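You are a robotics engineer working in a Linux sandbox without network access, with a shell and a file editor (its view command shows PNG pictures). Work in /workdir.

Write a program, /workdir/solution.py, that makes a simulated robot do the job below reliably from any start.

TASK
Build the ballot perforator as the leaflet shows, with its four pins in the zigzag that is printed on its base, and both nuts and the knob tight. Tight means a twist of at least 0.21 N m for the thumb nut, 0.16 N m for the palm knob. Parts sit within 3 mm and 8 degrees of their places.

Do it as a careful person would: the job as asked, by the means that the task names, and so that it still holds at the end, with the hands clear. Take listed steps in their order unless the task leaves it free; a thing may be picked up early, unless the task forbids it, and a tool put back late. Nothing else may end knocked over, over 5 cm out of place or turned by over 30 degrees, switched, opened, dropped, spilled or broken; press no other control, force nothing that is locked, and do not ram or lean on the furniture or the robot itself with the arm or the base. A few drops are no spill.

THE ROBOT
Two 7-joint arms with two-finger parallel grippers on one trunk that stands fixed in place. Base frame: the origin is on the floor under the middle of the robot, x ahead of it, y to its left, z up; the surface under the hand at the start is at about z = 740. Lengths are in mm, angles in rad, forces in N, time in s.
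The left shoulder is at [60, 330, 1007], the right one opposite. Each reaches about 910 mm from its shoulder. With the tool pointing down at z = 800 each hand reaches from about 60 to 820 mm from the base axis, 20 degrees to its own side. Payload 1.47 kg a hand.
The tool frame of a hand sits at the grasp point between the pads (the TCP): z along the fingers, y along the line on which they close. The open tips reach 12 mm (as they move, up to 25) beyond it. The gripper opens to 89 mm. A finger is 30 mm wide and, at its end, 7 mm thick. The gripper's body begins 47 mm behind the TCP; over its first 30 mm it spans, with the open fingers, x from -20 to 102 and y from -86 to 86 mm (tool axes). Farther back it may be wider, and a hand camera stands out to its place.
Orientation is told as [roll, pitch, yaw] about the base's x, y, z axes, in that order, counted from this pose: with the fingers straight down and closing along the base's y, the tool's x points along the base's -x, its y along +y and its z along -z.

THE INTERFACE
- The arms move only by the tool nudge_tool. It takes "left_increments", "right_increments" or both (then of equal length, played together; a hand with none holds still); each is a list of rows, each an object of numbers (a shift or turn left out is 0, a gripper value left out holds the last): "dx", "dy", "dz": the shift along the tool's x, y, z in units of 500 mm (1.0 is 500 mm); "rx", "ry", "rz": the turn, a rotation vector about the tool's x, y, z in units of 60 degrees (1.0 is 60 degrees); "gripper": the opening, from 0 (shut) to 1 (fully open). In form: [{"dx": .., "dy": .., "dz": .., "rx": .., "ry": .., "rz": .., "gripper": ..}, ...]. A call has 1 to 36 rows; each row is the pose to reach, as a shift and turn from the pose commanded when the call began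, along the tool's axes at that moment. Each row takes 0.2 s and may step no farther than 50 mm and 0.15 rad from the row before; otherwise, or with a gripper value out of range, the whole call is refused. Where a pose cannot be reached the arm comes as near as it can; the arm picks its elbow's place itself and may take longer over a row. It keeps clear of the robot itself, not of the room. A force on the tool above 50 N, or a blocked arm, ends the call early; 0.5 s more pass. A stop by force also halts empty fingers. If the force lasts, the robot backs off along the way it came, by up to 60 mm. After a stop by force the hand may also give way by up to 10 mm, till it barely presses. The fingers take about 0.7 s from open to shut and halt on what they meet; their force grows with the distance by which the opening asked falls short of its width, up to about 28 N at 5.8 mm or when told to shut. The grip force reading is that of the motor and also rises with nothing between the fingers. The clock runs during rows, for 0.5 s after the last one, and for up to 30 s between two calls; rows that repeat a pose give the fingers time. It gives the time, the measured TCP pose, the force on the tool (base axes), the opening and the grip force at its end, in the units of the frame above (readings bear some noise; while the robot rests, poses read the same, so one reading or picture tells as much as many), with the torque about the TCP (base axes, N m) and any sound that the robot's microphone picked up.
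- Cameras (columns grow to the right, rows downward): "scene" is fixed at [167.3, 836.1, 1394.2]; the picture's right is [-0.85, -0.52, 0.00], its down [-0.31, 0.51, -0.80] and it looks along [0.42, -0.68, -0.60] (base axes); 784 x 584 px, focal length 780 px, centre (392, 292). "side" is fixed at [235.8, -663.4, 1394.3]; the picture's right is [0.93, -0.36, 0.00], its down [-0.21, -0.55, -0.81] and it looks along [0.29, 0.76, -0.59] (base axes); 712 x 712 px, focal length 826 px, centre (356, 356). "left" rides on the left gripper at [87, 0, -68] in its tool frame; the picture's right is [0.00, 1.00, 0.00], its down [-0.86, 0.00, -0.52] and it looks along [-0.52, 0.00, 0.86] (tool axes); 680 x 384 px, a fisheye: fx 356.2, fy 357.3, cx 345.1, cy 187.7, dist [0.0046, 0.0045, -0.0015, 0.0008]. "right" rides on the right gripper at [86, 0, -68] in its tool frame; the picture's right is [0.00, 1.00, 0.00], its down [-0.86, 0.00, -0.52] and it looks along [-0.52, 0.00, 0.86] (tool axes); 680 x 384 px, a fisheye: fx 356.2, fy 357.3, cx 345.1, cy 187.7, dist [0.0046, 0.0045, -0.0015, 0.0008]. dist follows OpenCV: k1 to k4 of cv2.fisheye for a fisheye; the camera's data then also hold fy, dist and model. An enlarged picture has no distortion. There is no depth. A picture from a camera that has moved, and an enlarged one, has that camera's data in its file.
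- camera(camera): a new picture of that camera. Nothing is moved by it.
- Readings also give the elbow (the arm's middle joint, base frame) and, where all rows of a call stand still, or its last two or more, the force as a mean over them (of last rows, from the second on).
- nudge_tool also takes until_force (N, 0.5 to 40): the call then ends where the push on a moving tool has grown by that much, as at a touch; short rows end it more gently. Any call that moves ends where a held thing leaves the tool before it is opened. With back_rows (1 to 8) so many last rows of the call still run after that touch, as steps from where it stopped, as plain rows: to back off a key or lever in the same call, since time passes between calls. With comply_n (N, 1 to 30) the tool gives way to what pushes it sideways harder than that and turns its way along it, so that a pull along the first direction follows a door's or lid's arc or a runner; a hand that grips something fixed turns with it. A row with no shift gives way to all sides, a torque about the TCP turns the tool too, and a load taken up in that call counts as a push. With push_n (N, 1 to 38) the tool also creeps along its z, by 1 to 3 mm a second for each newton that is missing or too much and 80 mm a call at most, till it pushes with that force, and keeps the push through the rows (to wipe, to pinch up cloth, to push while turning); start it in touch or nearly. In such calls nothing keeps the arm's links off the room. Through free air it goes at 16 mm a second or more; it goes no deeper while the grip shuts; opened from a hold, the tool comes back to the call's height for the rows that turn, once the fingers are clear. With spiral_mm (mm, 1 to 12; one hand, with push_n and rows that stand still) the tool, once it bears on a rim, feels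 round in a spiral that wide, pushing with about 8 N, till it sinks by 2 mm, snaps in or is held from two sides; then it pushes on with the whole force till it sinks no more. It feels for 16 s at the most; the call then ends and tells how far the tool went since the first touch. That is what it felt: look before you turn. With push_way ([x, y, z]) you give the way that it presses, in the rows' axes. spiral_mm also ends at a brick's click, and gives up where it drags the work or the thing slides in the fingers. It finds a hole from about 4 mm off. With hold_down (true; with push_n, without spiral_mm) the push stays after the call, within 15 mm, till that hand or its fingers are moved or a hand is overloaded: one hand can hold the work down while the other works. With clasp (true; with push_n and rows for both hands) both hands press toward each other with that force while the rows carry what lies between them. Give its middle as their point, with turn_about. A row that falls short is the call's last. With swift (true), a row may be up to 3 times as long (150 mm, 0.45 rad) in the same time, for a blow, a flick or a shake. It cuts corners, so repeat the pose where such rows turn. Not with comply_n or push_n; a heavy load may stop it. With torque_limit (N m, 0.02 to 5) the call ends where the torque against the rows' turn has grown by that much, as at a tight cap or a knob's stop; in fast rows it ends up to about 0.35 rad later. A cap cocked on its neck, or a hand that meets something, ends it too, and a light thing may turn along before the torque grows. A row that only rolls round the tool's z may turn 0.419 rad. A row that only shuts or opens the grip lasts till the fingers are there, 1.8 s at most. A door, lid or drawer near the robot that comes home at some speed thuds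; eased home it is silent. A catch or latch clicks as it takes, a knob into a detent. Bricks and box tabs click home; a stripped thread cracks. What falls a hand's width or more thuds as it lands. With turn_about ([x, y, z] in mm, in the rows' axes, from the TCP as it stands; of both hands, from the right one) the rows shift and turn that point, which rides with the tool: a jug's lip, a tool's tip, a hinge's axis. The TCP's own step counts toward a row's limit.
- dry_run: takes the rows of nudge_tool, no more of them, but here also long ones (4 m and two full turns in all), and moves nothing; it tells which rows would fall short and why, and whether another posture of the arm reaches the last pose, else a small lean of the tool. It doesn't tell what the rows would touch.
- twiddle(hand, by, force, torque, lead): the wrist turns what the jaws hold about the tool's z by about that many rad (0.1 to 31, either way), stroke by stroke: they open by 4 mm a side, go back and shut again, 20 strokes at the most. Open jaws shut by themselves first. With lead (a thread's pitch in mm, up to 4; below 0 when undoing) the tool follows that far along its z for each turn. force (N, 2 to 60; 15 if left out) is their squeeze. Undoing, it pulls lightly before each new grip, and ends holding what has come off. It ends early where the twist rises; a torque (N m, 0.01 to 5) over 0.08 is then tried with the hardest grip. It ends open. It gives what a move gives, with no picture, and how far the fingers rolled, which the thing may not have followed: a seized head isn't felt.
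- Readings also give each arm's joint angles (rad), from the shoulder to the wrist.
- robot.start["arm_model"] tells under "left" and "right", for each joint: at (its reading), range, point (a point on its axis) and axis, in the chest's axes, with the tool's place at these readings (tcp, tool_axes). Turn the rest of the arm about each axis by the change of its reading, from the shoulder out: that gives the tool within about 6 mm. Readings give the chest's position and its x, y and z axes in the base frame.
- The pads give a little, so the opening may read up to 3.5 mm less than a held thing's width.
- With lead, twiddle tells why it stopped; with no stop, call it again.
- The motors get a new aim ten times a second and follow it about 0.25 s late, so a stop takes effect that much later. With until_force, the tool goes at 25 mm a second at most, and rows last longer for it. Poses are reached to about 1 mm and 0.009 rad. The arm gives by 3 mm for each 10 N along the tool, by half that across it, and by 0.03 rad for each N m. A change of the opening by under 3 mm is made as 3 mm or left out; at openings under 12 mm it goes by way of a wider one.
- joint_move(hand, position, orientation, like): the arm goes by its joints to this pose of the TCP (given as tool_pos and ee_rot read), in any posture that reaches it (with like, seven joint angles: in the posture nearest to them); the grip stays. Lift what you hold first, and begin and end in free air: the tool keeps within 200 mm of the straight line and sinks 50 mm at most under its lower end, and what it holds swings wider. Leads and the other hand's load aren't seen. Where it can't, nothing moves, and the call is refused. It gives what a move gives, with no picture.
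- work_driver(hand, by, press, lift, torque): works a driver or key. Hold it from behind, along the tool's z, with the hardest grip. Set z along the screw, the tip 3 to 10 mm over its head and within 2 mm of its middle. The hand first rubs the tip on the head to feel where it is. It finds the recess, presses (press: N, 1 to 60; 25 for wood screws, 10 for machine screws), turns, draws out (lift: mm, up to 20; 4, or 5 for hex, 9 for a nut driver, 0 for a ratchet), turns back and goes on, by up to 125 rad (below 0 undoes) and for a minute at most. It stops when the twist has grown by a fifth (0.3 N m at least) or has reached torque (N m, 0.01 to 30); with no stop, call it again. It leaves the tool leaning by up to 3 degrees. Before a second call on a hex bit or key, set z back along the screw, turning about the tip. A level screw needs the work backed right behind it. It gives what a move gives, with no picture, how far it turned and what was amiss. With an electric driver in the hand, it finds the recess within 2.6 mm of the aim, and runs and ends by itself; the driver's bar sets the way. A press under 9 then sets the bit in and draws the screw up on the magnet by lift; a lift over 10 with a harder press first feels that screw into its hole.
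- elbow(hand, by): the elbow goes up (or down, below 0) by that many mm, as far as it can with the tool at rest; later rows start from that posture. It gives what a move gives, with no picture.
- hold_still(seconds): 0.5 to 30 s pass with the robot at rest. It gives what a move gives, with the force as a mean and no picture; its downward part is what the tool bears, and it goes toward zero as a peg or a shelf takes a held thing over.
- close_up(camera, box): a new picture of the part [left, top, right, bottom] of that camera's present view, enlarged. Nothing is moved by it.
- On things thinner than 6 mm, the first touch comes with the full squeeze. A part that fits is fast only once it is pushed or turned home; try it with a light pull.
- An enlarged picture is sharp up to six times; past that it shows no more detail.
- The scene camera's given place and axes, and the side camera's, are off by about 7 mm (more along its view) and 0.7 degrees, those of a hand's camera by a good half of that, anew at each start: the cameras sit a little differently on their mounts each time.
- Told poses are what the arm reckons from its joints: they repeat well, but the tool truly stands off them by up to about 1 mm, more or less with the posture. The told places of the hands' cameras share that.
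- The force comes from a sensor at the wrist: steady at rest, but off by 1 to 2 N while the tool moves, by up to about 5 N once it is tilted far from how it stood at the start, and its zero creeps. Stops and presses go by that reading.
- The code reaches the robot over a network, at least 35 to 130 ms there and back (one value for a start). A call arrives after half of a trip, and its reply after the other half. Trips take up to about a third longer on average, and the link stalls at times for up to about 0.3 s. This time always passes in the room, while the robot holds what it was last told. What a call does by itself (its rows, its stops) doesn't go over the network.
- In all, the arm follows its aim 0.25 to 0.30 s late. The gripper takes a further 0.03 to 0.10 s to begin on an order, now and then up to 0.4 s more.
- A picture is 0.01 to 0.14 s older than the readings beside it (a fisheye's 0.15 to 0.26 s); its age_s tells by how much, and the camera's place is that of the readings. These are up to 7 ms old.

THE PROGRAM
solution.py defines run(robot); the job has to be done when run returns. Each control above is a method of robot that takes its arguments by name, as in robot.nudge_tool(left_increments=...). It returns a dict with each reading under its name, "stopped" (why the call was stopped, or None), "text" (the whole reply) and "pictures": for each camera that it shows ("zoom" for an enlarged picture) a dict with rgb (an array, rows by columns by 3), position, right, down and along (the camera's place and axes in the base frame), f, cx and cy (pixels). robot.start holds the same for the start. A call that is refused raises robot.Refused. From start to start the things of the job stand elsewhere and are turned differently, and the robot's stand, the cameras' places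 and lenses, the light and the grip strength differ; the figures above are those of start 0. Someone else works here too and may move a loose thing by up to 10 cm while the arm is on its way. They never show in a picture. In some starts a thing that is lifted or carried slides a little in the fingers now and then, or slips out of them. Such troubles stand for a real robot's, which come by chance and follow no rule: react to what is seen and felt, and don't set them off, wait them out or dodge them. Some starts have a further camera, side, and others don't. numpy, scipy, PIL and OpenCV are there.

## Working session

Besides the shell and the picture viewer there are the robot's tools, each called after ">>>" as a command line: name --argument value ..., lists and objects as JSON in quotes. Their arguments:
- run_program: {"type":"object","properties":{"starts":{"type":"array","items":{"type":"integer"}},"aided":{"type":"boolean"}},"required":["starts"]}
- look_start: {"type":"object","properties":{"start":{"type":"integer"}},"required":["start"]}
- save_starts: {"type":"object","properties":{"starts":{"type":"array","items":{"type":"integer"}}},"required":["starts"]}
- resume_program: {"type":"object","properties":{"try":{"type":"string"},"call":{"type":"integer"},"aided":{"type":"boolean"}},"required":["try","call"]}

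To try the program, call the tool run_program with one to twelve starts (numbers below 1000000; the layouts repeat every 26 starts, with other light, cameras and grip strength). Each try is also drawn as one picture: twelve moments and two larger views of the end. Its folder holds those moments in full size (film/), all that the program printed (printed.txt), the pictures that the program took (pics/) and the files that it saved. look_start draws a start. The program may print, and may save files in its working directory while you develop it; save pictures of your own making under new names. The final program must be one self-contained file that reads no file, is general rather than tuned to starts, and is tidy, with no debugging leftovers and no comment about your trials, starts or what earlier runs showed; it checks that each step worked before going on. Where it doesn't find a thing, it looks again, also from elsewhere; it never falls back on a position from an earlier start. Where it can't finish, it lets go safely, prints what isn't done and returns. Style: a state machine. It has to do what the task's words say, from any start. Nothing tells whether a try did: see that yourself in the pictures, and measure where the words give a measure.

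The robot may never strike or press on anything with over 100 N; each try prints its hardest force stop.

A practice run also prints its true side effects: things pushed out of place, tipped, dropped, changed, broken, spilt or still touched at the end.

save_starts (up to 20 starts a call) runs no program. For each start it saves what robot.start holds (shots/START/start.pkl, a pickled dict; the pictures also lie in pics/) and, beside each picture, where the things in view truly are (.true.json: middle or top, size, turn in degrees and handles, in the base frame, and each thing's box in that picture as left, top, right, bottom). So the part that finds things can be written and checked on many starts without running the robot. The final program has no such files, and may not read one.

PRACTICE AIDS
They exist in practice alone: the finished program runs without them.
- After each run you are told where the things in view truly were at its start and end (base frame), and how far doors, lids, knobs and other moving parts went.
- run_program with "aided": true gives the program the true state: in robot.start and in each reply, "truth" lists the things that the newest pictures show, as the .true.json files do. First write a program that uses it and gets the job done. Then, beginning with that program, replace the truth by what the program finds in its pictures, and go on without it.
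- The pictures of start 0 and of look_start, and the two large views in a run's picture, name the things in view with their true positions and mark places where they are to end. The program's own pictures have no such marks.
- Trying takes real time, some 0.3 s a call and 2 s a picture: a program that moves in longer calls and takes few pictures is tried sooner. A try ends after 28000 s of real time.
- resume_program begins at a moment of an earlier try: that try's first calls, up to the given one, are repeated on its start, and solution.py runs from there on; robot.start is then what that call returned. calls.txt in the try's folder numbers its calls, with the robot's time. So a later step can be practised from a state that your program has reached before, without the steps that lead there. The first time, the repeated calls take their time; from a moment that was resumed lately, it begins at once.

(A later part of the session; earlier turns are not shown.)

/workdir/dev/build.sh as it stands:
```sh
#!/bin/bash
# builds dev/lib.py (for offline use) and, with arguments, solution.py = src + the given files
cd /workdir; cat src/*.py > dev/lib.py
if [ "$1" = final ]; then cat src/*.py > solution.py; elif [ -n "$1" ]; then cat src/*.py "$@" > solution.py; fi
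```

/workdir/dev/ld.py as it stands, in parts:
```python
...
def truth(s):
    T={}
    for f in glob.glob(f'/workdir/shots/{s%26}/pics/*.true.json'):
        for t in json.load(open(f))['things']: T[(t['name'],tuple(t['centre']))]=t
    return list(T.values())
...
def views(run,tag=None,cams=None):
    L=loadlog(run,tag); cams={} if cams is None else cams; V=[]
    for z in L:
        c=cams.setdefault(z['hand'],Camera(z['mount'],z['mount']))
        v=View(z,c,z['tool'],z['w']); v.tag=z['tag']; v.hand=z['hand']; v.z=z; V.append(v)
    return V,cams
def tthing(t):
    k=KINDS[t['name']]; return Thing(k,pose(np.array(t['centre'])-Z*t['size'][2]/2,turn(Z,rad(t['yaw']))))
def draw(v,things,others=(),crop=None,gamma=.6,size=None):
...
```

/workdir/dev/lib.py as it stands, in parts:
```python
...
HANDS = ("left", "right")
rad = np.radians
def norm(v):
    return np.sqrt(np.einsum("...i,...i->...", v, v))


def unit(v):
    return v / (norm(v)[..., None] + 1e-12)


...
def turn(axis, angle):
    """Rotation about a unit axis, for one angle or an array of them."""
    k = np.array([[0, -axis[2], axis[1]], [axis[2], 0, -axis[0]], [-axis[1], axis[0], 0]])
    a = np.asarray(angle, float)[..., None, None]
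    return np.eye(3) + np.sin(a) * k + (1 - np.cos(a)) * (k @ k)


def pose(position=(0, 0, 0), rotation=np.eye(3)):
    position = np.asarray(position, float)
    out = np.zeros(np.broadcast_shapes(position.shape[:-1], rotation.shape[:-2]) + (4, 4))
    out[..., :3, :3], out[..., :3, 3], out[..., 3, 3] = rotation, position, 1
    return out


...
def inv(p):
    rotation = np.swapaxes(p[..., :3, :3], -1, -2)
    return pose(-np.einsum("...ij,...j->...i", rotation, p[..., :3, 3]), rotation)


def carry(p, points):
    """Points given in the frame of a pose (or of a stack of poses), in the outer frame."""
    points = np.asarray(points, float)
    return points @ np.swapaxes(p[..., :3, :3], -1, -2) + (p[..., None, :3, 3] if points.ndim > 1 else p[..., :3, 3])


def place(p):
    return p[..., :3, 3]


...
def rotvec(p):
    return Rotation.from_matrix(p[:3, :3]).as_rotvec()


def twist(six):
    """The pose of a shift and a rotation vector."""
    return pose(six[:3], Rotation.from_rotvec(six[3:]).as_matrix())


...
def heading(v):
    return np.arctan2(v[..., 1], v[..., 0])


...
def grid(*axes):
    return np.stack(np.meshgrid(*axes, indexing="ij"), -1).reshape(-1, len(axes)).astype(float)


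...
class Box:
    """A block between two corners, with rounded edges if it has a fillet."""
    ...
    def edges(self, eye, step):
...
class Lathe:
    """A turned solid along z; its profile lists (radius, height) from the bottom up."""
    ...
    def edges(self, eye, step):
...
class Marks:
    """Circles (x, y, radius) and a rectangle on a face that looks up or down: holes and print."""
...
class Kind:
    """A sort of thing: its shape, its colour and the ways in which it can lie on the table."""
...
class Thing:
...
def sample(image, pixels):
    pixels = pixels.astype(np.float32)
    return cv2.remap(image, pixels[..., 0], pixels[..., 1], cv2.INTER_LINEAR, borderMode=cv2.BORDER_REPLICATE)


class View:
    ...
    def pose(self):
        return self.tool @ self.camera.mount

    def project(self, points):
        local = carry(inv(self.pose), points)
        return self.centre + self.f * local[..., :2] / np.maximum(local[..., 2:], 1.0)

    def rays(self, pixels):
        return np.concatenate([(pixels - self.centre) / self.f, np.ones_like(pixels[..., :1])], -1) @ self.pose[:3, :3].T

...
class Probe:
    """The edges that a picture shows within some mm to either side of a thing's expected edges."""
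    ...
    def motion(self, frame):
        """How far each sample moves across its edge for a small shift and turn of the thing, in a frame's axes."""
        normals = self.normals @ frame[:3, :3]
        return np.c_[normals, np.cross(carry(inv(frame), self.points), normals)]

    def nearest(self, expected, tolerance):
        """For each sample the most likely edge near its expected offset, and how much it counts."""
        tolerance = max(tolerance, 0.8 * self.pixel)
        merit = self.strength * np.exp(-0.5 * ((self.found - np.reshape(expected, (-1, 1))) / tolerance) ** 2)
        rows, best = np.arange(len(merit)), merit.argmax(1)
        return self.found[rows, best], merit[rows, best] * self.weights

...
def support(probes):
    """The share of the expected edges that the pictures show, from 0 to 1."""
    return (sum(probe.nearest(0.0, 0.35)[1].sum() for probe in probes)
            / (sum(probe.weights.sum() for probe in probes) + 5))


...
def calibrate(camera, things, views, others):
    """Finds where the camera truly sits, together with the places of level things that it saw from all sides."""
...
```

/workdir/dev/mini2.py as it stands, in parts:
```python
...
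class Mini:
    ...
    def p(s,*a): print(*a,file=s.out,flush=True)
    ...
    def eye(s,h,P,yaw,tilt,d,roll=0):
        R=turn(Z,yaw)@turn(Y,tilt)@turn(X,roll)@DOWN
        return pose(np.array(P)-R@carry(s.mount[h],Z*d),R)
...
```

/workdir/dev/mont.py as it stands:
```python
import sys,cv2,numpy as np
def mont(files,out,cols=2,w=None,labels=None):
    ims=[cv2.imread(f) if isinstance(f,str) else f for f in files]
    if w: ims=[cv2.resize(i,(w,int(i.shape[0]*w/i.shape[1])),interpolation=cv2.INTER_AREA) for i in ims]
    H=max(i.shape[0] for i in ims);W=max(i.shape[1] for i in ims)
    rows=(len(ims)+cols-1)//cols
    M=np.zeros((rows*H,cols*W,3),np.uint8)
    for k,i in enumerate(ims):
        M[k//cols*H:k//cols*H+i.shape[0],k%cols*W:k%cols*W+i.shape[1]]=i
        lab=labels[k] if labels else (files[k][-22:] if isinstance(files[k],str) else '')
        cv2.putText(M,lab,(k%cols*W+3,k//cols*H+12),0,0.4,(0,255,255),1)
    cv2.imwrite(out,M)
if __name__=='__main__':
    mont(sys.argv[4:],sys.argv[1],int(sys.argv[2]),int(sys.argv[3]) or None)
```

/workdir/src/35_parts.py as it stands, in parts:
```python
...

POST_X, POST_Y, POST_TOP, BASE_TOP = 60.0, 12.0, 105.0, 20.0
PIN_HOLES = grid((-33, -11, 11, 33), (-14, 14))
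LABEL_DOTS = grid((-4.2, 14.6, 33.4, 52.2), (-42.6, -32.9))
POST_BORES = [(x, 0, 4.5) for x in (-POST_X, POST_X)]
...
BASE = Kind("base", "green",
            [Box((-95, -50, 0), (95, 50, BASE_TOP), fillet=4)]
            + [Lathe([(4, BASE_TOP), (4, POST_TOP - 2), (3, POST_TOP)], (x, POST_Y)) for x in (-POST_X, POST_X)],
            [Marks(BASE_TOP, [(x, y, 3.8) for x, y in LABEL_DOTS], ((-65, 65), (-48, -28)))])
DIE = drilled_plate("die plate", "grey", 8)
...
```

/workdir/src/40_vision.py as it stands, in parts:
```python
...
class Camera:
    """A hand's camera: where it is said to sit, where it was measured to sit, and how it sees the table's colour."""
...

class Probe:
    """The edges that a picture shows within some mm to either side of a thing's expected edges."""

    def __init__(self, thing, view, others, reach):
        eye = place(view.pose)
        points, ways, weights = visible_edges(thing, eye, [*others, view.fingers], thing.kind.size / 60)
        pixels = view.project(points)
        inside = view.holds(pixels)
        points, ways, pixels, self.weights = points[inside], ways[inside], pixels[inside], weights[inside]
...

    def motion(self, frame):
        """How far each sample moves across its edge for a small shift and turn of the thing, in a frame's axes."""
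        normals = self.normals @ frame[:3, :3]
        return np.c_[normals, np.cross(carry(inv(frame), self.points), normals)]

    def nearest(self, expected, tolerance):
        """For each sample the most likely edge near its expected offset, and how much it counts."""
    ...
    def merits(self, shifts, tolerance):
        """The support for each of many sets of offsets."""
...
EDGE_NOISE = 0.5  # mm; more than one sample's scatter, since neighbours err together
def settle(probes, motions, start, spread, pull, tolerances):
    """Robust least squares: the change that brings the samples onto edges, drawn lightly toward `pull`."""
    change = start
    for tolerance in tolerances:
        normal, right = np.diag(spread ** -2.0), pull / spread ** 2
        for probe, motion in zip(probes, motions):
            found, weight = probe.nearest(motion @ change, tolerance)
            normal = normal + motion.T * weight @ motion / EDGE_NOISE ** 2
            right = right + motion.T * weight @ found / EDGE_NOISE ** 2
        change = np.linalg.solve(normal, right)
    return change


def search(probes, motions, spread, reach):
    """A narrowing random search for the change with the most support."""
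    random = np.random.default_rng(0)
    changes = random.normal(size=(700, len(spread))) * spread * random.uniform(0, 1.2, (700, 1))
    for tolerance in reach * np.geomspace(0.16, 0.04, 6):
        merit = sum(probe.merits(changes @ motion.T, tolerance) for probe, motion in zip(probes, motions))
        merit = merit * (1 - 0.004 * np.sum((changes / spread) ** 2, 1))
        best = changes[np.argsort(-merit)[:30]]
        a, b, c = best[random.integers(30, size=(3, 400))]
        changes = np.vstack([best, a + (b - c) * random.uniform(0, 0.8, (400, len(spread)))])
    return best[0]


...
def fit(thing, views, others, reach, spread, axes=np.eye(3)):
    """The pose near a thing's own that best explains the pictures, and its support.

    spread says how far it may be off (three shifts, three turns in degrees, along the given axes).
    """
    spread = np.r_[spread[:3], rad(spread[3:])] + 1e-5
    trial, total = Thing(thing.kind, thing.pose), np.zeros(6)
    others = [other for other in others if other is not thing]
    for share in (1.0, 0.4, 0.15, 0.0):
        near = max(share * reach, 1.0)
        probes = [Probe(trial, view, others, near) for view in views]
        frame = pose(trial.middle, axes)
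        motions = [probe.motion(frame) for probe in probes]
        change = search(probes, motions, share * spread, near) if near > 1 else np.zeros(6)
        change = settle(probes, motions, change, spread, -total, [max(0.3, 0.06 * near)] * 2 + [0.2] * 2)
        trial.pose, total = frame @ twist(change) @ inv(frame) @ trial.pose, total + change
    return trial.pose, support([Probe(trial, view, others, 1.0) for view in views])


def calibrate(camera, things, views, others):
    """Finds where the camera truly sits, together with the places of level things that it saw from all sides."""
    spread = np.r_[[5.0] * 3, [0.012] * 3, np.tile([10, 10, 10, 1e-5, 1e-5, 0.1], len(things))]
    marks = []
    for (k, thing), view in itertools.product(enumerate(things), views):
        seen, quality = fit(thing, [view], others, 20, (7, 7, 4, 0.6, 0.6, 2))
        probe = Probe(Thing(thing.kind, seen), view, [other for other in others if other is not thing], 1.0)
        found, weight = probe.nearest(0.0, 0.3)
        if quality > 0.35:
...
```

```bash
cd /workdir && dev/build.sh && cd dev && python -c "
from ld import *
V,c=views('007_start0','base')
mont([v.rgb[:,:,::-1] for v in V[:4]],'/workdir/v/a.png',2,680)
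print([ (v.hand,round(v.f),place(v.pose).round()) for v in V])
"
```

```text
[('left', 703, array([464.,  82., 984.])), ('left', 736, array([ 675.,  190., 1059.])), ('left', 742, array([ 612.,  172., 1061.])), ('left', 728, array([ 572.,  167., 1056.])), ('right', 776, array([ 553.,   16., 1019.])), ('right', 698, array([ 653.,   39., 1012.])), ('right', 792, array([ 598.,  234., 1065.])), ('right', 666, array([ 617.,  167., 1043.]))]
```

View /workdir/start0/pics/000_scene.png

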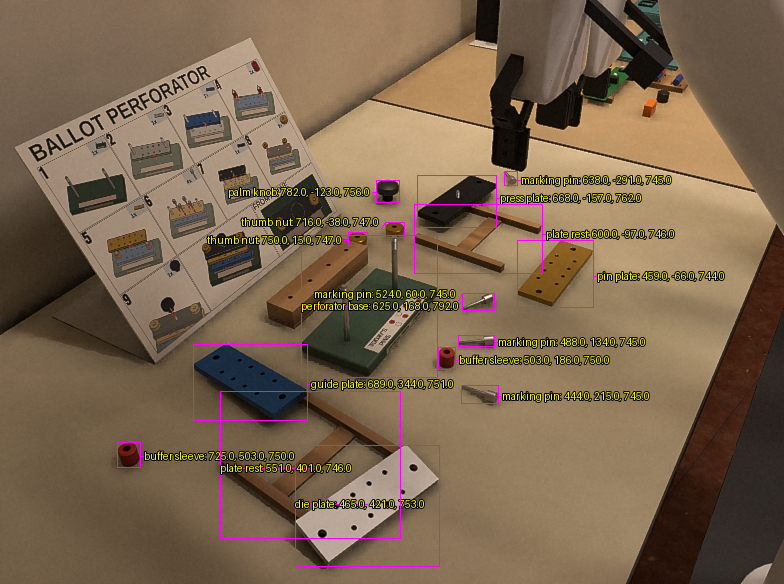

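View /workdir/v/a.png

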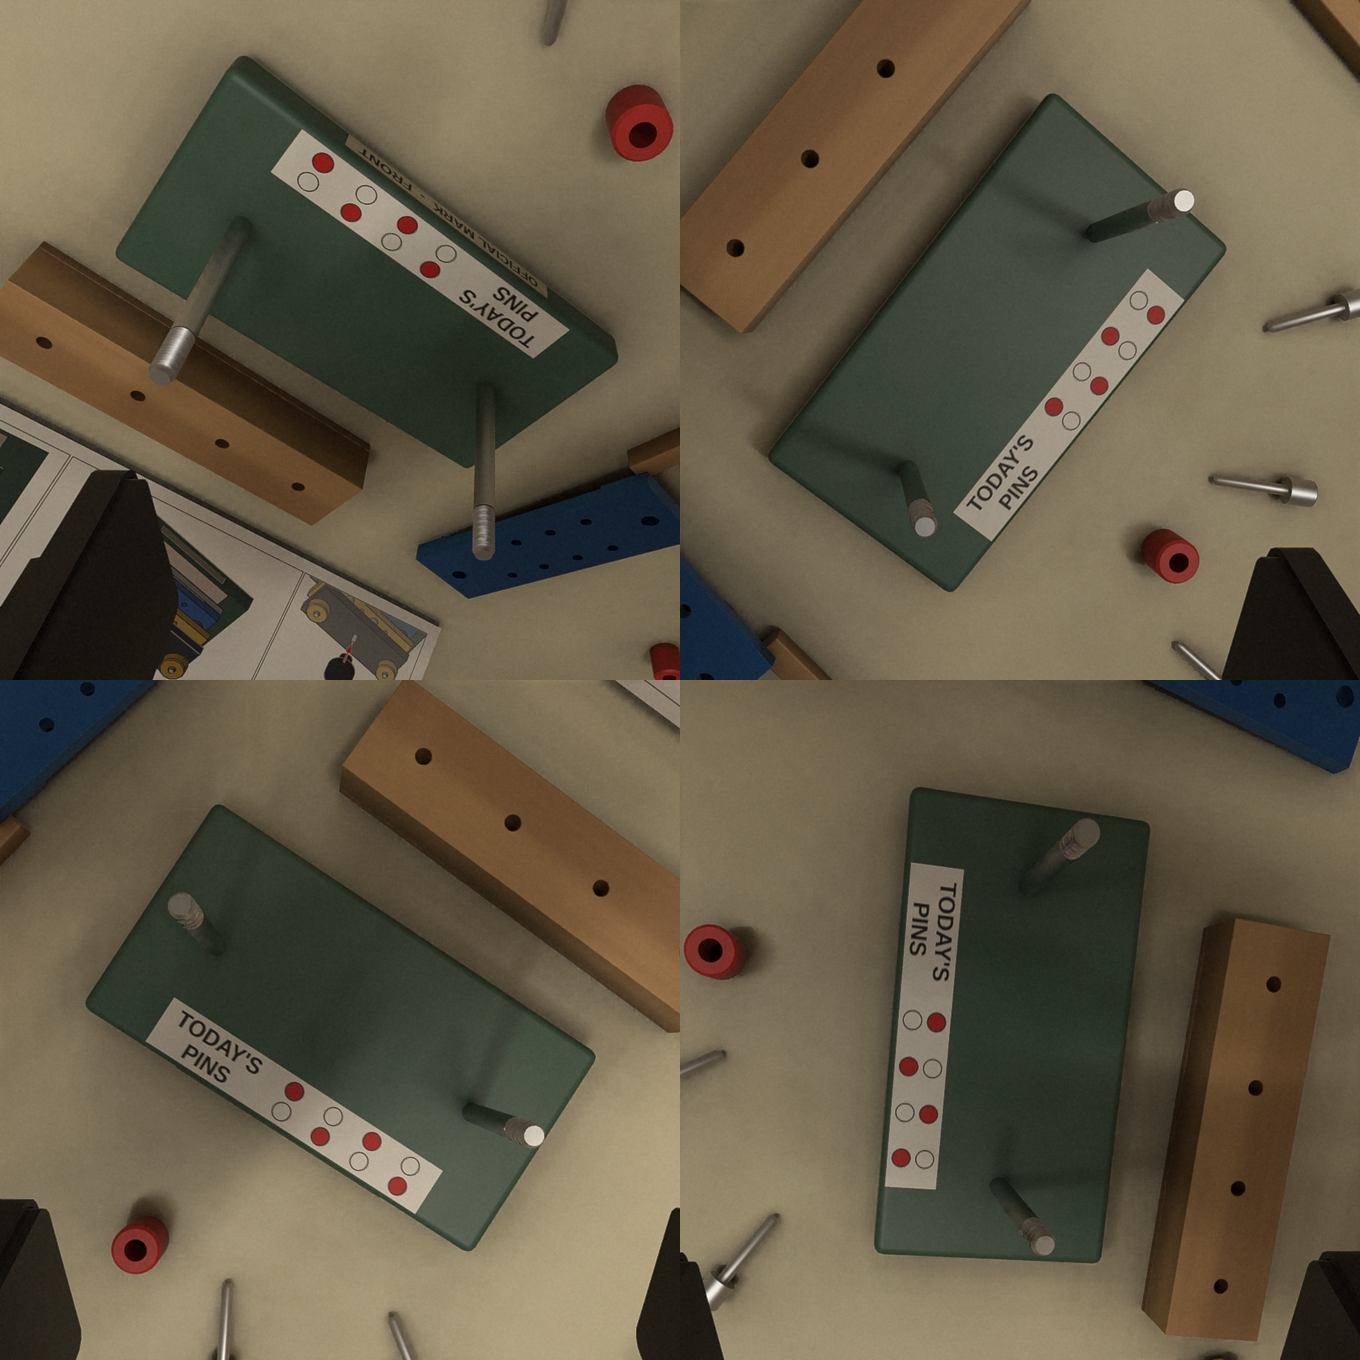

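```bash
cd /workdir/dev && cat > m_base.py <<'EOF'
from ld import *
from scipy.optimize import least_squares
def dots(v,B):
    im=v.rgb.astype(float); red=np.log((im[...,0]+3)/(im[...,1]+3))>0.6
    lab,n=ndimage.label(red); pts=[]; C=v.pose
    for i,sl in enumerate(ndimage.find_objects(lab)):
        m=lab==i+1
        if not 120<m.sum()<2500: continue
        g=im[...,1]; ring=ndimage.binary_dilation(m,iterations=5); hi=np.percentile(g[ring&~m],85); w=np.clip((hi-g)/(hi-np.median(g[m]))*2-.5,0,1)*ring
        y,x=ndimage.center_of_mass(w); d=v.rays(np.array([x,y])); P=place(C)+d*(760-C[2,3])/d[2]; p=carry(inv(B),P)
        area=m.sum()*(norm(P-place(C))/v.f)**2/abs(unit(d)[2])/norm(d)**3
        if abs(p[0])<80 and -55<p[1]<-15: pts.append((p[0],x,y,*P,area))
    pts=np.array(sorted(pts))
    if len(pts)==4 and pts[:,6].min()>.88*pts[:,6].max(): return pts
def rect(v,F,xr,yr,s=6):
    g=np.stack(np.meshgrid(np.arange(xr[0],xr[1],1/s),np.arange(yr[1],yr[0],-1/s)),-1); P=carry(F,np.dstack([g,0*g[...,0]]))
    im=sample(v.rgb[:,:,::-1].copy(),v.project(P)); return im
def ticks(im,xr,yr,s,d=10):
    im=(255*(im/255.)**.6).astype(np.uint8).copy()
    for x in range(int(np.ceil(xr[0]/d)*d),int(xr[1])+1,d):
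        for y in range(int(np.ceil(yr[0]/d)*d),int(yr[1])+1,d):
            cv2.drawMarker(im,(int(round((x-xr[0])*s)),int(round((yr[1]-y)*s))),(0,255,255) if x and y else (0,0,255),cv2.MARKER_CROSS,5,1)
    return im
if __name__=='__main__':
  out={}
  for s in (0,1):
    V,cams=views(f'006_start{s}','label'); base=[t for t in truth(s) if 'base' in t['name']][0]; B=tthing(base).pose
    for h in HANDS:
        O=[(v,dots(v,B)) for v in V if v.hand==h]; O=[o for o in O if o[1] is not None]; P0=np.mean([o[1][:,3:6] for o in O],0); c=cams[h]
        def res(x):
            c.mount=c.told@twist(x[:6]); P=P0+x[6:].reshape(4,3)
            return np.r_[np.ravel([(v.project(P)-u[:,1:3])/v.f*norm(P-place(v.pose))[:,None] for v,u in O]),(P[:,2]-760.2)*.5]
        r=least_squares(res,np.zeros(18),x_scale='jac'); res(r.x)
        print(s,h,len(O),r.x[:3],np.degrees(r.x[3:6]),r.fun.std(),carry(inv(B),P0+r.x[6:].reshape(4,3)).ravel())
        out[s,h]=c.mount
        if s==0 and h=='left':
            xr,yr=(-110,110),(-60,60)
            a=np.median([rect(v,B@pose(Z*20.2),xr,yr) for v,_ in O],0); b=np.mean([rect(v,B@pose(Z*105),xr,(-10,30)) for v,_ in O],0)
            cv2.imwrite('/workdir/v/a.png',np.vstack([ticks(a,xr,yr,6),ticks(b,xr,(-10,30),6)]))
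  pickle.dump(out,open('cal6.pkl','wb'))
EOF
python m_base.py
```

```text
0 left 15 [-3.42  1.95  1.52] [ 0.12  0.18 -0.04] 0.1470577072315274 [ -3.31 -33.53  19.82  15.37 -43.01  19.86  33.97 -33.25  19.84  52.72 -42.73  19.86]
0 right 16 [-4.01  2.95 -5.31] [ 0.33  0.09 -0.29] 0.1035915398886532 [ -3.1  -32.6   20.83  15.75 -42.18  20.87  34.54 -32.32  20.89  53.47 -41.89  20.93]
1 left 15 [-2.11  3.5  -0.84] [-0.24  0.24 -0.07] 0.13983342201348636 [ -5.09 -31.94  20.47  13.56 -41.72  20.45  32.46 -32.16  20.43  51.21 -41.98  20.42]
1 right 14 [ 1.26 -2.04 -2.98] [-0.38 -0.88  0.35] 0.19011578392706152 [ -4.91 -33.04  20.76  13.81 -43.05  20.8   32.92 -33.59  20.72  51.64 -43.55  20.87]
```

View /workdir/v/a.png

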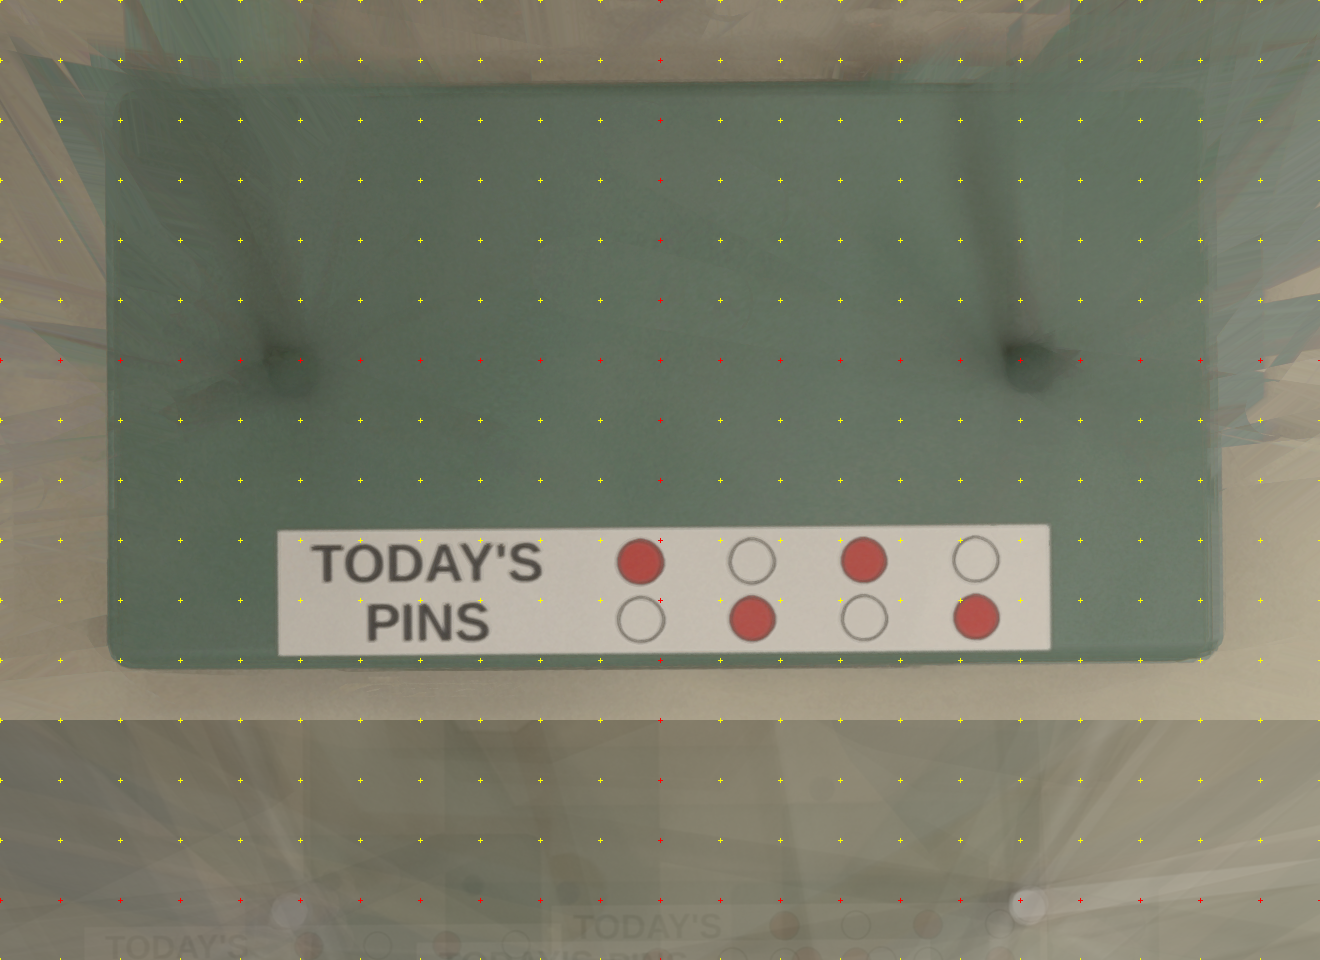

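```bash
cd /workdir/dev && cat > dims.py <<'EOF'
from ld import *
from scipy.spatial import cKDTree
def rows(kind,eye,step): return np.concatenate([i.edges(eye,step) for i in kind.solids+kind.marks])[:,:3]
def refine(make,th,items,cams=False,its=3,tol=.4,sp=(5,5,.7,1e-5,1e-5,.1),z0=None,reach=1.5,ps=1.0,fs=False):
    """items: list of dict(pose,views,others); th: dict of dims"""
    names=list(th); n=len(names)
    for it in range(its):
        kind=make(**th); alt=[make(**{**th,k:th[k]+.003}) for k in names]
        N=np.eye(n)/ps**2; R=np.zeros(n); keep=[]; sup=[]
        for I in items:
            t=Thing(kind,I['pose']); m=13 if cams else 6
            spread=np.r_[sp,[2.5]*3,[.007]*3,.01 if fs else 1e-6][:m]; A=np.zeros((n+m,n+m)); b=np.zeros(n+m); A[n:,n:]=np.diag(spread**-2.)
            if z0 is not None: b[n+2]=(z0-t.pose[2,3])/spread[2]**2
            if cams:
                c=I['views'][0].camera; D=inv(c.told)@c.mount; b[n+6:n+12]=-np.r_[place(D),rotvec(D)]/spread[6:12]**2; b[n+12]=-I.get('f',0)/spread[12]**2
            pr=[Probe(t,v,I.get('others',[]),reach) for v in I['views']]; sup.append(support(pr))
            for p in pr:
                if not len(p.points): continue
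                v=p.view; f,w=p.nearest(0.,tol); eye=carry(inv(t.pose),place(v.pose)); st=kind.size/60; r0=rows(kind,eye,st); idx=cKDTree(r0).query(carry(inv(t.pose),p.points))[1]; nl=p.normals@t.pose[:3,:3]
                J=np.zeros((len(f),n+m))
                for k,a in enumerate(alt):
                    r1=rows(a,eye,st)
                    if len(r1)==len(r0):
                        d=np.sum((r1-r0)[idx]*nl,1)/.003; J[:,k]=np.where(np.abs(d)<20,d,0)
                J[:,n:n+6]=p.motion(pose(place(t.pose)))
                if cams:
                    J[:,n+6:n+12]=-p.motion(v.pose); l=carry(inv(v.pose),p.points); J[:,n+12]=np.sum(l[:,:2]*(p.normals@v.pose[:3,:3])[:,:2],1)
                A+=J.T*w@J/.3**2; b+=J.T*w@f/.3**2
            G=np.linalg.solve(A[n:,n:],np.c_[A[n:,:n],b[n:]]); N+=A[:n,:n]-A[:n,n:]@G[:,:n]; R+=b[:n]-A[:n,n:]@G[:,n]; keep.append(G)
        d=np.linalg.solve(N,R) if n else np.zeros(0)
        for I,G in zip(items,keep):
            x=G[:,n]-G[:,:n]@d; F=pose(place(I['pose'])); I['pose']=F@twist(x[:6])@inv(F)@I['pose']
            if cams:
                c=I['views'][0].camera; c.mount=c.mount@twist(x[6:12]); I['f']=I.get('f',0)+x[12]
                for v in I['views']: v.f*=1+x[12]
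        th={k:th[k]+x for k,x in zip(names,d)}
    print('support %.3f'%np.mean(sup),np.round(np.sort(sup)[:4],2),' '.join('%s=%.2f(%.2f)'%(k,th[k],s) for k,s in zip(names,np.sqrt(np.diag(np.linalg.inv(N))))),'last step %.3f'%np.abs(d).max(initial=0))
    return th
EOF
cat > m_base2.py <<'EOF'
from dims import *
def make(hx,hy,fil,px,py,pr,top,ch,tr,lx0,lx1,ly0,ly1,d0,dp,dy0,dy1,dr,lz):
    return Kind('base','green',[Box((-hx,-hy,0),(hx,hy,20),fillet=fil)]+[Lathe([(pr,20),(pr,top-ch),(tr,top)],(x,py)) for x in (-px,px)],
      [Marks(lz,[(d0+dp*i,y,dr) for i,y in enumerate((dy1,dy0,dy1,dy0))],((lx0,lx1),(ly0,ly1)))])
th=dict(hx=95,hy=50,fil=4,px=62,py=0,pr=4,top=105,ch=2.5,tr=3,lx0=-65,lx1=65,ly0=-48,ly1=-27,d0=-3.9,dp=18.8,dy0=-42,dy1=-32.3,dr=3.9,lz=20.2)
items=[]
for s in range(12):
    V,cams=views(f'007_start{s}','base'); t=[t for t in truth(s) if 'base' in t['name']][0]
    for h in HANDS:
        b=Thing(make(**th),tthing(t).pose); vs=[v for v in V if v.hand==h]; m=calibrate(cams[h],[b],vs,[]); items.append(dict(pose=b.pose,views=vs,s=s,h=h,t=t))
th=refine(make,th,items,True,4,.7,z0=740)
th=refine(make,th,items,True,4,.4,z0=740)
for I in items:
    c=I['views'][0].camera; D=inv(c.told)@c.mount; print(I['s'],I['h'],place(D),np.degrees(rotvec(D)),carry(inv(tthing(I['t']).pose),place(I['pose'])))
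I=items[0]; t=Thing(make(**th),I['pose']); mont([draw(v,[t],crop=t) for v in I['views']],'/workdir/v/a.png',2,680)
th=refine(make,th,items,True,3,.4,z0=740,fs=True); print(np.array([I['f'] for I in items])*100)
EOF
time python m_base2.py
```

```text
support 0.690 [0.57 0.58 0.62 0.63] hx=94.72(0.02) hy=49.60(0.02) fil=3.83(0.11) px=62.04(0.01) py=-0.04(0.01) pr=3.95(0.00) top=104.56(0.05) ch=2.50(0.04) tr=3.00(0.01) lx0=-65.08(0.02) lx1=65.20(0.02) ly0=-47.69(0.01) ly1=-26.41(0.01) d0=-3.81(0.01) dp=18.84(0.01) dy0=-41.90(0.02) dy1=-32.18(0.01) dr=3.65(0.01) lz=19.93(0.04) last step 0.251
support 0.703 [0.62 0.65 0.65 0.65] hx=94.73(0.02) hy=49.63(0.02) fil=3.94(0.13) px=62.01(0.01) py=0.03(0.01) pr=3.96(0.00) top=104.56(0.05) ch=2.51(0.04) tr=2.98(0.01) lx0=-65.07(0.02) lx1=65.19(0.02) ly0=-47.61(0.01) ly1=-26.32(0.01) d0=-3.81(0.02) dp=18.83(0.01) dy0=-41.82(0.02) dy1=-32.10(0.02) dr=3.65(0.01) lz=19.90(0.04) last step 0.016
0 left [-3.63  0.49  0.84] [ 0.05  0.05 -0.17] [ 0.59 -0.05 -2.09]
0 right [-4.11  3.12 -6.89] [ 0.23  0.13 -0.36] [ 0.65 -0.69  3.68]
1 left [-1.73  2.06 -1.06] [-0.4   0.19 -0.14] [-1.01 -0.2  -0.5 ]
1 right [-0.83 -2.44  5.52] [-0.17 -0.49 -0.14] [-1.67 -2.24 -6.35]
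2 left [-8.08 -7.31  1.76] [-0.11  0.25 -1.07] [-0.11 -0.13  1.39]
2 right [-1.29  7.29 -7.48] [ 0.19  0.39 -0.22] [ 0.86 -0.51  4.68]
3 left [-8.41 -3.67  1.12] [-0.5   0.53 -1.13] [ 0.83  0.04 -3.34]
3 right [ 0.37  3.96 -1.58] [ 0.13  0.37 -0.03] [ 0.18 -0.44  2.48]
4 left [ 2.11 -2.58  1.19] [-0.05 -0.18  0.51] [-0.55  0.01  0.23]
4 right [4.35 2.34 0.25] [-0.42 -0.01  0.83] [ 0.26 -0.13 -0.77]
5 left [-5.89 -1.57  6.11] [-0.16  0.68 -1.07] [-0.38 -0.91  0.27]
5 right [ 3.39  0.32 -1.64] [-0.21 -0.2   0.58] [ 0.43 -1.61 -1.8 ]
6 left [ 2.77 -1.02  0.27] [-0.2  -0.23 -0.2 ] [ 0.39 -0.99 -0.14]
6 right [1.47 0.07 4.09] [-0.22  0.26  0.3 ] [-0.61 -0.47  0.38]
7 left [-0.04  0.96 -7.51] [-0.02  0.18 -0.34] [0.01 0.89 0.6 ]
7 right [-0.61 -2.1   3.3 ] [-0.37  0.6  -0.23] [-1.32  0.01  0.43]
8 left [-1.49 -2.63 -7.24] [ 0.44  0.71 -0.44] [0.32 0.29 0.78]
8 right [ 6.21  0.77 -0.55] [-0.11  0.03 -0.56] [ 0.74  1.5  -0.56]
9 left [-2.5  -0.47  2.55] [ 0.21  0.07 -1.68] [-1.01 -1.68  1.82]
9 right [3.45 1.12 3.64] [ 0.11  0.02 -0.19] [-0.01 -0.83  1.19]
10 left [-0.62 -0.64  0.34] [-0.27 -0.06 -0.4 ] [-0.21  0.6   0.18]
10 right [ -1.17   0.63 -19.49] [-0.46  0.2   0.37] [0.53 0.21 2.57]
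11 left [ 4.2   0.72 -2.13] [-0.39 -0.19  0.91] [0.01 0.92 3.08]
11 right [ 2.11 -2.07 -8.84] [0.02 0.04 0.15] [0.87 0.25 3.52]
support 0.707 [0.63 0.65 0.65 0.67] hx=94.74(0.02) hy=49.64(0.02) fil=3.89(0.13) px=62.01(0.01) py=0.04(0.01) pr=3.96(0.00) top=104.55(0.05) ch=2.48(0.04) tr=2.98(0.01) lx0=-65.07(0.02) lx1=65.19(0.02) ly0=-47.60(0.01) ly1=-26.32(0.01) d0=-3.81(0.02) dp=18.83(0.01) dy0=-41.81(0.02) dy1=-32.09(0.02) dr=3.65(0.01) lz=19.88(0.04) last step 0.011
[-0.32 -1.39  0.11  0.58 -0.05 -0.63  0.48 -0.48 -0.44 -0.06  0.51  0.12 -0.17 -0.04  0.61  0.43 -0.68  0.65  0.36  1.01  0.78 -0.85  0.1  -0.22]
real	1m24.149s
user	1m32.326s
sys	0m0.618s
```

```bash
cd /workdir && python - <<'EOF'
import re
p='src/35_parts.py'; s=open(p).read()
s=s.replace("POST_X, POST_Y, POST_TOP, BASE_TOP = 60.0, 12.0, 105.0, 20.0","TABLE = 740.0\nPOST_X, POST_TOP, BASE_TOP = 62.0, 105.0, 20.0")
s=s.replace("grid((-4.2, 14.6, 33.4, 52.2), (-42.6, -32.9))","grid((-3.85, 15.0, 33.85, 52.7), (-41.85, -32.15))")
s=s.replace("Box((-95, -50, 0), (95, 50, BASE_TOP), fillet=4)","Box((-94.8, -49.7, 0), (94.8, 49.7, BASE_TOP), fillet=4)")
s=s.replace("(4, POST_TOP - 2), (3, POST_TOP)], (x, POST_Y))","(4, POST_TOP - 2.7), (3, POST_TOP - 0.3)], (x, 0))")
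s=s.replace("(x, y, 3.8) for x, y in LABEL_DOTS], ((-65, 65), (-48, -28))","(x, y, 3.7) for x, y in LABEL_DOTS], ((-65.1, 65.1), (-47.65, -26.35))")
open(p,'w').write(s)
p='src/40_vision.py'; s=open(p).read()
i=s.index("def calibrate")
s=s[:i]+'''ARM_ERROR = np.r_[[0.25] * 3, [0.001] * 3]  # how far a told pose of a hand may be from the true one


def calibrate(camera, thing, views, others):
    """Finds where a camera truly sits, and where a thing on the table stands that it saw from several sides.

    Returns how far each useful view still misses the thing.
    """
    spread = np.r_[3.5, 3.5, 5.0, [0.008] * 3, 10, 10, 0.5, 1e-5, 1e-5, 0.1]
    marks = []
    for view in views:
        seen, quality = fit(thing, [view], others, 20, (7, 7, 5, 0.6, 0.6, 2))
        probe = Probe(Thing(thing.kind, seen), view, [other for other in others if other is not thing], 1.0)
        found, weight = probe.nearest(0.0, 0.3)
        if quality > 0.4:
            edge = probe.points + found[:, None] * probe.normals
            marks.append((view, carry(inv(seen), probe.points), carry(inv(view.pose), edge),
                          probe.normals @ view.pose[:3, :3], weight / EDGE_NOISE ** 2))
    misses = np.zeros(len(marks))
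    for tolerance in (50, 50, 2, 1, 0.5, 0.5):
        moved = inv(camera.told) @ camera.mount
        total = np.r_[place(moved), rotvec(moved), 0, 0, thing.pose[2, 3] - TABLE, 0, 0, 0]
        normal, right = np.diag(spread ** -2.0), -total / spread ** 2
        for k, (view, model, edge, normals, weight) in enumerate(marks):
            points, normals = carry(thing.pose, model), normals @ view.pose[:3, :3].T
            miss = np.sum((carry(view.pose, edge) - points) * normals, 1)
            rows = np.c_[-motion(points, normals, view.pose), motion(points, normals, thing.pose), miss]
            sums = rows.T * weight @ rows
            slack = np.diag((ARM_ERROR * (1 + (misses[k] / tolerance) ** 2)) ** -2.0)
            sums -= sums[:, :6] @ np.linalg.solve(sums[:6, :6] + slack, sums[:6])
            normal, right = normal + sums[:12, :12], right + sums[:12, 12]
            misses[k] = np.sqrt(np.average(miss ** 2, weights=weight))
        change = np.linalg.solve(normal, right)
        camera.mount, thing.pose = camera.mount @ twist(change[:6]), thing.pose @ twist(change[6:])
    return misses

'''
s=s.replace('''    def motion(self, frame):
        """How far each sample moves across its edge for a small shift and turn of the thing, in a frame's axes."""
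        normals = self.normals @ frame[:3, :3]
        return np.c_[normals, np.cross(carry(inv(frame), self.points), normals)]

''','')
s=s.replace('''class Probe:''','''def motion(points, normals, frame):
    """How far samples move across their edges for a small shift and turn in a frame's axes."""
    normals = normals @ frame[:3, :3]
    return np.c_[normals, np.cross(carry(inv(frame), points), normals)]


class Probe:''')
s=s.replace("motions = [probe.motion(frame) for probe in probes]","motions = [motion(probe.points, probe.normals, frame) for probe in probes]")
s=s.replace('''        for probe, motion in zip(probes, motions):
            found, weight = probe.nearest(motion @ change, tolerance)
            normal = normal + motion.T * weight @ motion / EDGE_NOISE ** 2
            right = right + motion.T * weight @ found / EDGE_NOISE ** 2''','''        for probe, rates in zip(probes, motions):
            found, weight = probe.nearest(rates @ change, tolerance)
            normal = normal + rates.T * weight @ rates / EDGE_NOISE ** 2
            right = right + rates.T * weight @ found / EDGE_NOISE ** 2''')
s=s.replace("probe.merits(changes @ motion.T, tolerance) for probe, motion in","probe.merits(changes @ rates.T, tolerance) for probe, rates in")
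open(p,'w').write(s+"\n")
p='dev/dims.py'; s=open(p).read()
s=s.replace("p.motion(","motion(p.points,p.normals,")
open(p,'w').write(s)
EOF
dev/build.sh; cd dev; cat > t_cal.py <<'EOF'
from ld import *; import time
out={}
for run,tag,s in [(f'006_start{s}','label',s) for s in (0,1)]+[(f'007_start{s}','base',s) for s in range(12)]:
    V,cams=views(run,tag); t=[t for t in truth(s) if 'base' in t['name']][0]; B={}
    for h in HANDS:
        b=tthing(t); t0=time.time(); m=calibrate(cams[h],b,[v for v in V if v.hand==h],[]); D=inv(cams[h].told)@cams[h].mount; B[h]=b.pose
        print(s,h,place(D),np.degrees(rotvec(D)),place(b.pose)-[*t['centre'][:2],740],'%.2f'%(np.degrees(heading(b.pose[:3,0]))-t['yaw']),m)
    out[s]=({h:(c.told,c.mount) for h,c in cams.items()},B)
pickle.dump(out,open('/workdir/dev/cal.pkl','wb'))
EOF
python t_cal.py
```

```text
0 left [-2.75  1.77 -1.09] [0.08 0.03 0.15] [-1.09 -0.47 -0.58] 0.22 [0.25 0.28 0.22 0.19 0.19 0.16 0.41 0.28 0.24 0.17 0.5  0.17 0.32 0.34 0.2  0.24]
0 right [-3.6   2.46 -4.83] [ 0.25  0.01 -0.21] [-0.35 -0.45  0.2 ] 0.35 [0.24 0.2  0.15 0.19 0.17 0.13 0.15 0.16 0.16 0.14 0.29 0.17 0.16 0.28 0.2  0.14]
1 left [-1.26  3.35 -1.71] [-0.27  0.05  0.03] [ 0.39 -0.74  0.09] -0.47 [0.13 0.15 0.21 0.2  0.16 0.16 0.2  0.16 0.17 0.17 0.18 0.16 0.16 0.2  0.41 0.17]
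1 right [-0.31 -0.75 -1.9 ] [-0.12 -0.54  0.19] [1.06 0.05 0.23] -0.55 [0.24 0.51 0.14 0.22 0.14 0.3  0.35 0.24 0.2  0.27 0.27 0.33 0.24 0.3  0.22 0.17]
0 left [-3.3   1.52 -1.43] [ 0.14  0.07 -0.01] [-0.43 -0.54 -0.2 ] 0.34 [0.62 0.15 0.73 0.57]
0 right [-3.74  2.11 -4.14] [ 0.28 -0.01 -0.18] [-0.26 -0.07  0.02] 0.30 [0.25 0.2  0.23 0.6 ]
1 left [-1.39  3.25 -1.88] [-0.25  0.1  -0.16] [ 0.66 -0.46  0.02] -0.33 [0.32 0.36 0.43 0.19]
1 right [-1.08 -1.25 -1.43] [-0.2  -0.52 -0.18] [ 0.51  0.35 -0.03] -0.08 [0.48 1.16 0.35 0.41]
2 left [-4.36 -5.73  2.17] [ 0.14 -0.39  0.22] [ 0.59  0.   -0.03] -0.58 [0.63 0.22 0.5  0.26]
2 right [ 0.19  5.97 -3.42] [0.27 0.06 0.44] [ 0.03 -0.37 -0.04] -0.25 [0.21 0.69 0.55 0.22]
3 left [-4.84 -1.56 -1.3 ] [-0.47 -0.02 -0.15] [ 0.27 -0.64 -0.03] 0.08 [0.2  1.46 0.38 0.45]
3 right [ 0.49  2.88 -0.03] [0.11 0.33 0.04] [-0.05 -0.01  0.02] -0.49 [0.42 0.17 0.25 0.21]
4 left [ 1.57 -2.3   0.93] [-0.03 -0.08  0.09] [ 0.53 -0.08 -0.02] 0.50 [0.17 0.36 0.18 0.13]
4 right [ 3.81  2.42 -1.22] [-0.44  0.11  0.1 ] [-0.06  0.17 -0.03] 0.42 [0.14 0.42 0.21 0.29]
5 left [-2.31 -1.47  5.59] [-0.19  0.   -0.19] [0.3  0.77 0.01] 0.06 [0.2  0.62 0.24 0.7 ]
5 right [ 1.69  2.12 -4.13] [-0.13  0.16  0.07] [-0.86  0.6  -0.06] -0.04 [0.78 0.4  0.17 0.24]
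6 left [ 3.06 -0.46 -1.58] [-0.11 -0.3   0.23] [-0.04 -1.05  0.1 ] -0.59 [0.27 0.44 0.38 0.17]
6 right [1.74 0.13 3.66] [-0.21  0.19  0.44] [-0.67 -0.13 -0.03] 0.15 [0.18 0.21 0.16 0.24]
7 left [ 0.63  1.15 -7.58] [ 0.02  0.06 -0.08] [ 0.86 -0.16 -0.11] 0.01 [0.24 0.23 0.39 0.14]
7 right [1.23 0.76 2.44] [0.13 0.2  0.14] [-0.12  1.01  0.09] 0.43 [0.53 0.54 0.27 0.49]
8 left [ 0.53 -2.35 -7.27] [0.5  0.3  0.13] [ 0.2  -0.48 -0.07] -0.06 [0.24 0.45 0.25 0.48]
8 right [ 6.88  1.05 -0.97] [-0.15 -0.11 -0.18] [ 1.27 -0.82 -0.17] -0.05 [0.29 0.21 0.27 0.51]
9 left [-1.   -0.73  3.48] [ 0.23 -0.15 -0.47] [-0.25  1.42  0.22] 0.57 [0.5  0.2  0.49 0.38]
9 right [3.07 1.14 3.97] [ 0.15  0.1  -0.36] [-0.23  0.51  0.17] 0.29 [0.2  0.23 0.43 0.25]
10 left [ 0.16 -0.01  0.45] [-0.16 -0.17  0.19] [ 1.06 -0.11 -0.23] -0.02 [0.64 0.45 0.18 0.51]
10 right [ -1.98   0.15 -17.85] [-0.42  0.34  0.06] [ 0.56 -0.19 -0.08] -0.04 [0.42 0.21 0.14 0.27]
11 left [ 3.27  1.14 -0.09] [-0.16  0.06  0.37] [ 0.4  -0.64  0.06] -0.12 [1.08 0.37 0.36 1.4 ]
11 right [ 0.66 -1.61 -6.36] [ 0.33  0.3  -0.23] [ 0.3  -0.48 -0.02] 0.50 [0.18 0.39 1.96 0.31]
```

```bash
cd /workdir/dev && sed -i 's/np.r_\[3.5, 3.5, 5.0,/np.r_[3.5, 3.5, 8.0,/' ../src/40_vision.py && ./build.sh && cat >> ld.py <<'EOF'
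def calviews(s,tag=None):
    C,B=pickle.load(open('/workdir/dev/cal.pkl','rb'))[s]
    return views(f'007_start{s}',tag,{h:Camera(*C[h]) for h in C})[0]
EOF
python - <<'EOF'
from ld import *
from m_base import rect,ticks
for t in truth(0): print({k:v for k,v in t.items() if k!='box'})
ims=[]
for name in ('die plate','guide plate','pin plate','press plate'):
  for s in range(12):
    t=[t for t in truth(s) if t['name']==name][0]
    if abs(t['centre'][2]-740-t['size'][2]/2)<.8:
        V=calviews(s,name); print(name,s,t['centre'],len(V))
        F=pose([*t['centre'][:2],740+t['size'][2]],turn(Z,rad(t['yaw']))); xr,yr=(-85,85),(-32,32)
        ims.append(ticks(np.mean([rect(v,F,xr,yr,5) for v in V],0),xr,yr,5)); break
cv2.imwrite('/workdir/v/a.png',np.vstack(ims))
EOF
```

```text
{'name': 'perforator base', 'centre': [625.0, 168.0, 792.0], 'size': [190.0, 100.0, 105.0], 'yaw': -88.0, 'tilt': 0, 'foot_top_z': [740.0, 845.0]}
{'name': 'die plate', 'centre': [465.0, 421.0, 753.0], 'size': [150.0, 52.0, 8.0], 'yaw': 75.0, 'tilt': 14, 'foot_top_z': [740.0, 766.0]}
{'name': 'guide plate', 'centre': [689.0, 344.0, 751.0], 'size': [150.0, 52.0, 10.0], 'yaw': 170.0, 'tilt': 5, 'foot_top_z': [740.0, 762.0]}
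{'name': 'pin plate', 'centre': [459.0, -66.0, 744.0], 'size': [150.0, 52.0, 8.0], 'yaw': -91.0, 'tilt': 0, 'foot_top_z': [740.0, 748.0]}
{'name': 'press plate', 'centre': [668.0, -157.0, 762.0], 'size': [150.0, 52.0, 21.0], 'yaw': 83.0, 'tilt': 0, 'foot_top_z': [752.0, 773.0]}
{'name': 'marking pin', 'centre': [524.0, 60.0, 745.0], 'size': [12.0, 12.0, 46.0], 'yaw': -33.0, 'tilt': 83, 'foot_top_z': [736.0, 754.0]}
{'name': 'marking pin', 'centre': [488.0, 134.0, 745.0], 'size': [12.0, 12.0, 46.0], 'yaw': -59.0, 'tilt': 83, 'foot_top_z': [735.0, 754.0]}
{'name': 'marking pin', 'centre': [444.0, 215.0, 745.0], 'size': [12.0, 12.0, 46.0], 'yaw': -90.0, 'tilt': 83, 'foot_top_z': [735.0, 754.0]}
{'name': 'marking pin', 'centre': [638.0, -291.0, 745.0], 'size': [12.0, 12.0, 46.0], 'yaw': -136.0, 'tilt': 83, 'foot_top_z': [736.0, 754.0]}
{'name': 'buffer sleeve', 'centre': [503.0, 186.0, 750.0], 'size': [20.0, 20.0, 20.0], 'yaw': -67.0, 'tilt': 0, 'foot_top_z': [740.0, 760.0]}
{'name': 'buffer sleeve', 'centre': [725.0, 503.0, 750.0], 'size': [20.0, 20.0, 20.0], 'yaw': 179.0, 'tilt': 0, 'foot_top_z': [740.0, 760.0]}
{'name': 'thumb nut', 'centre': [750.0, 15.0, 747.0], 'size': [30.0, 30.0, 14.0], 'yaw': 88.0, 'tilt': 0, 'foot_top_z': [740.0, 754.0]}
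{'name': 'thumb nut', 'centre': [716.0, -38.0, 747.0], 'size': [30.0, 30.0, 14.0], 'yaw': 148.0, 'tilt': 0, 'foot_top_z': [740.0, 754.0]}
{'name': 'palm knob', 'centre': [782.0, -123.0, 756.0], 'size': [38.0, 38.0, 32.0], 'yaw': -147.0, 'tilt': 0, 'foot_top_z': [740.0, 772.0]}
{'name': 'plate rest', 'centre': [600.0, -97.0, 746.0], 'size': [136.0, 150.0, 12.0], 'yaw': -92.0, 'tilt': 0, 'foot_top_z': [740.0, 752.0]}
{'name': 'plate rest', 'centre': [551.0, 401.0, 746.0], 'size': [136.0, 150.0, 12.0], 'yaw': -97.0, 'tilt': 0, 'foot_top_z': [740.0, 752.0]}
die plate 1 [418.0, 411.0, 744.0] 2
guide plate 4 [811.0, 547.0, 745.0] 2
pin plate 0 [459.0, -66.0, 744.0] 2
press plate 1 [728.0, -115.0, 750.0] 2
```

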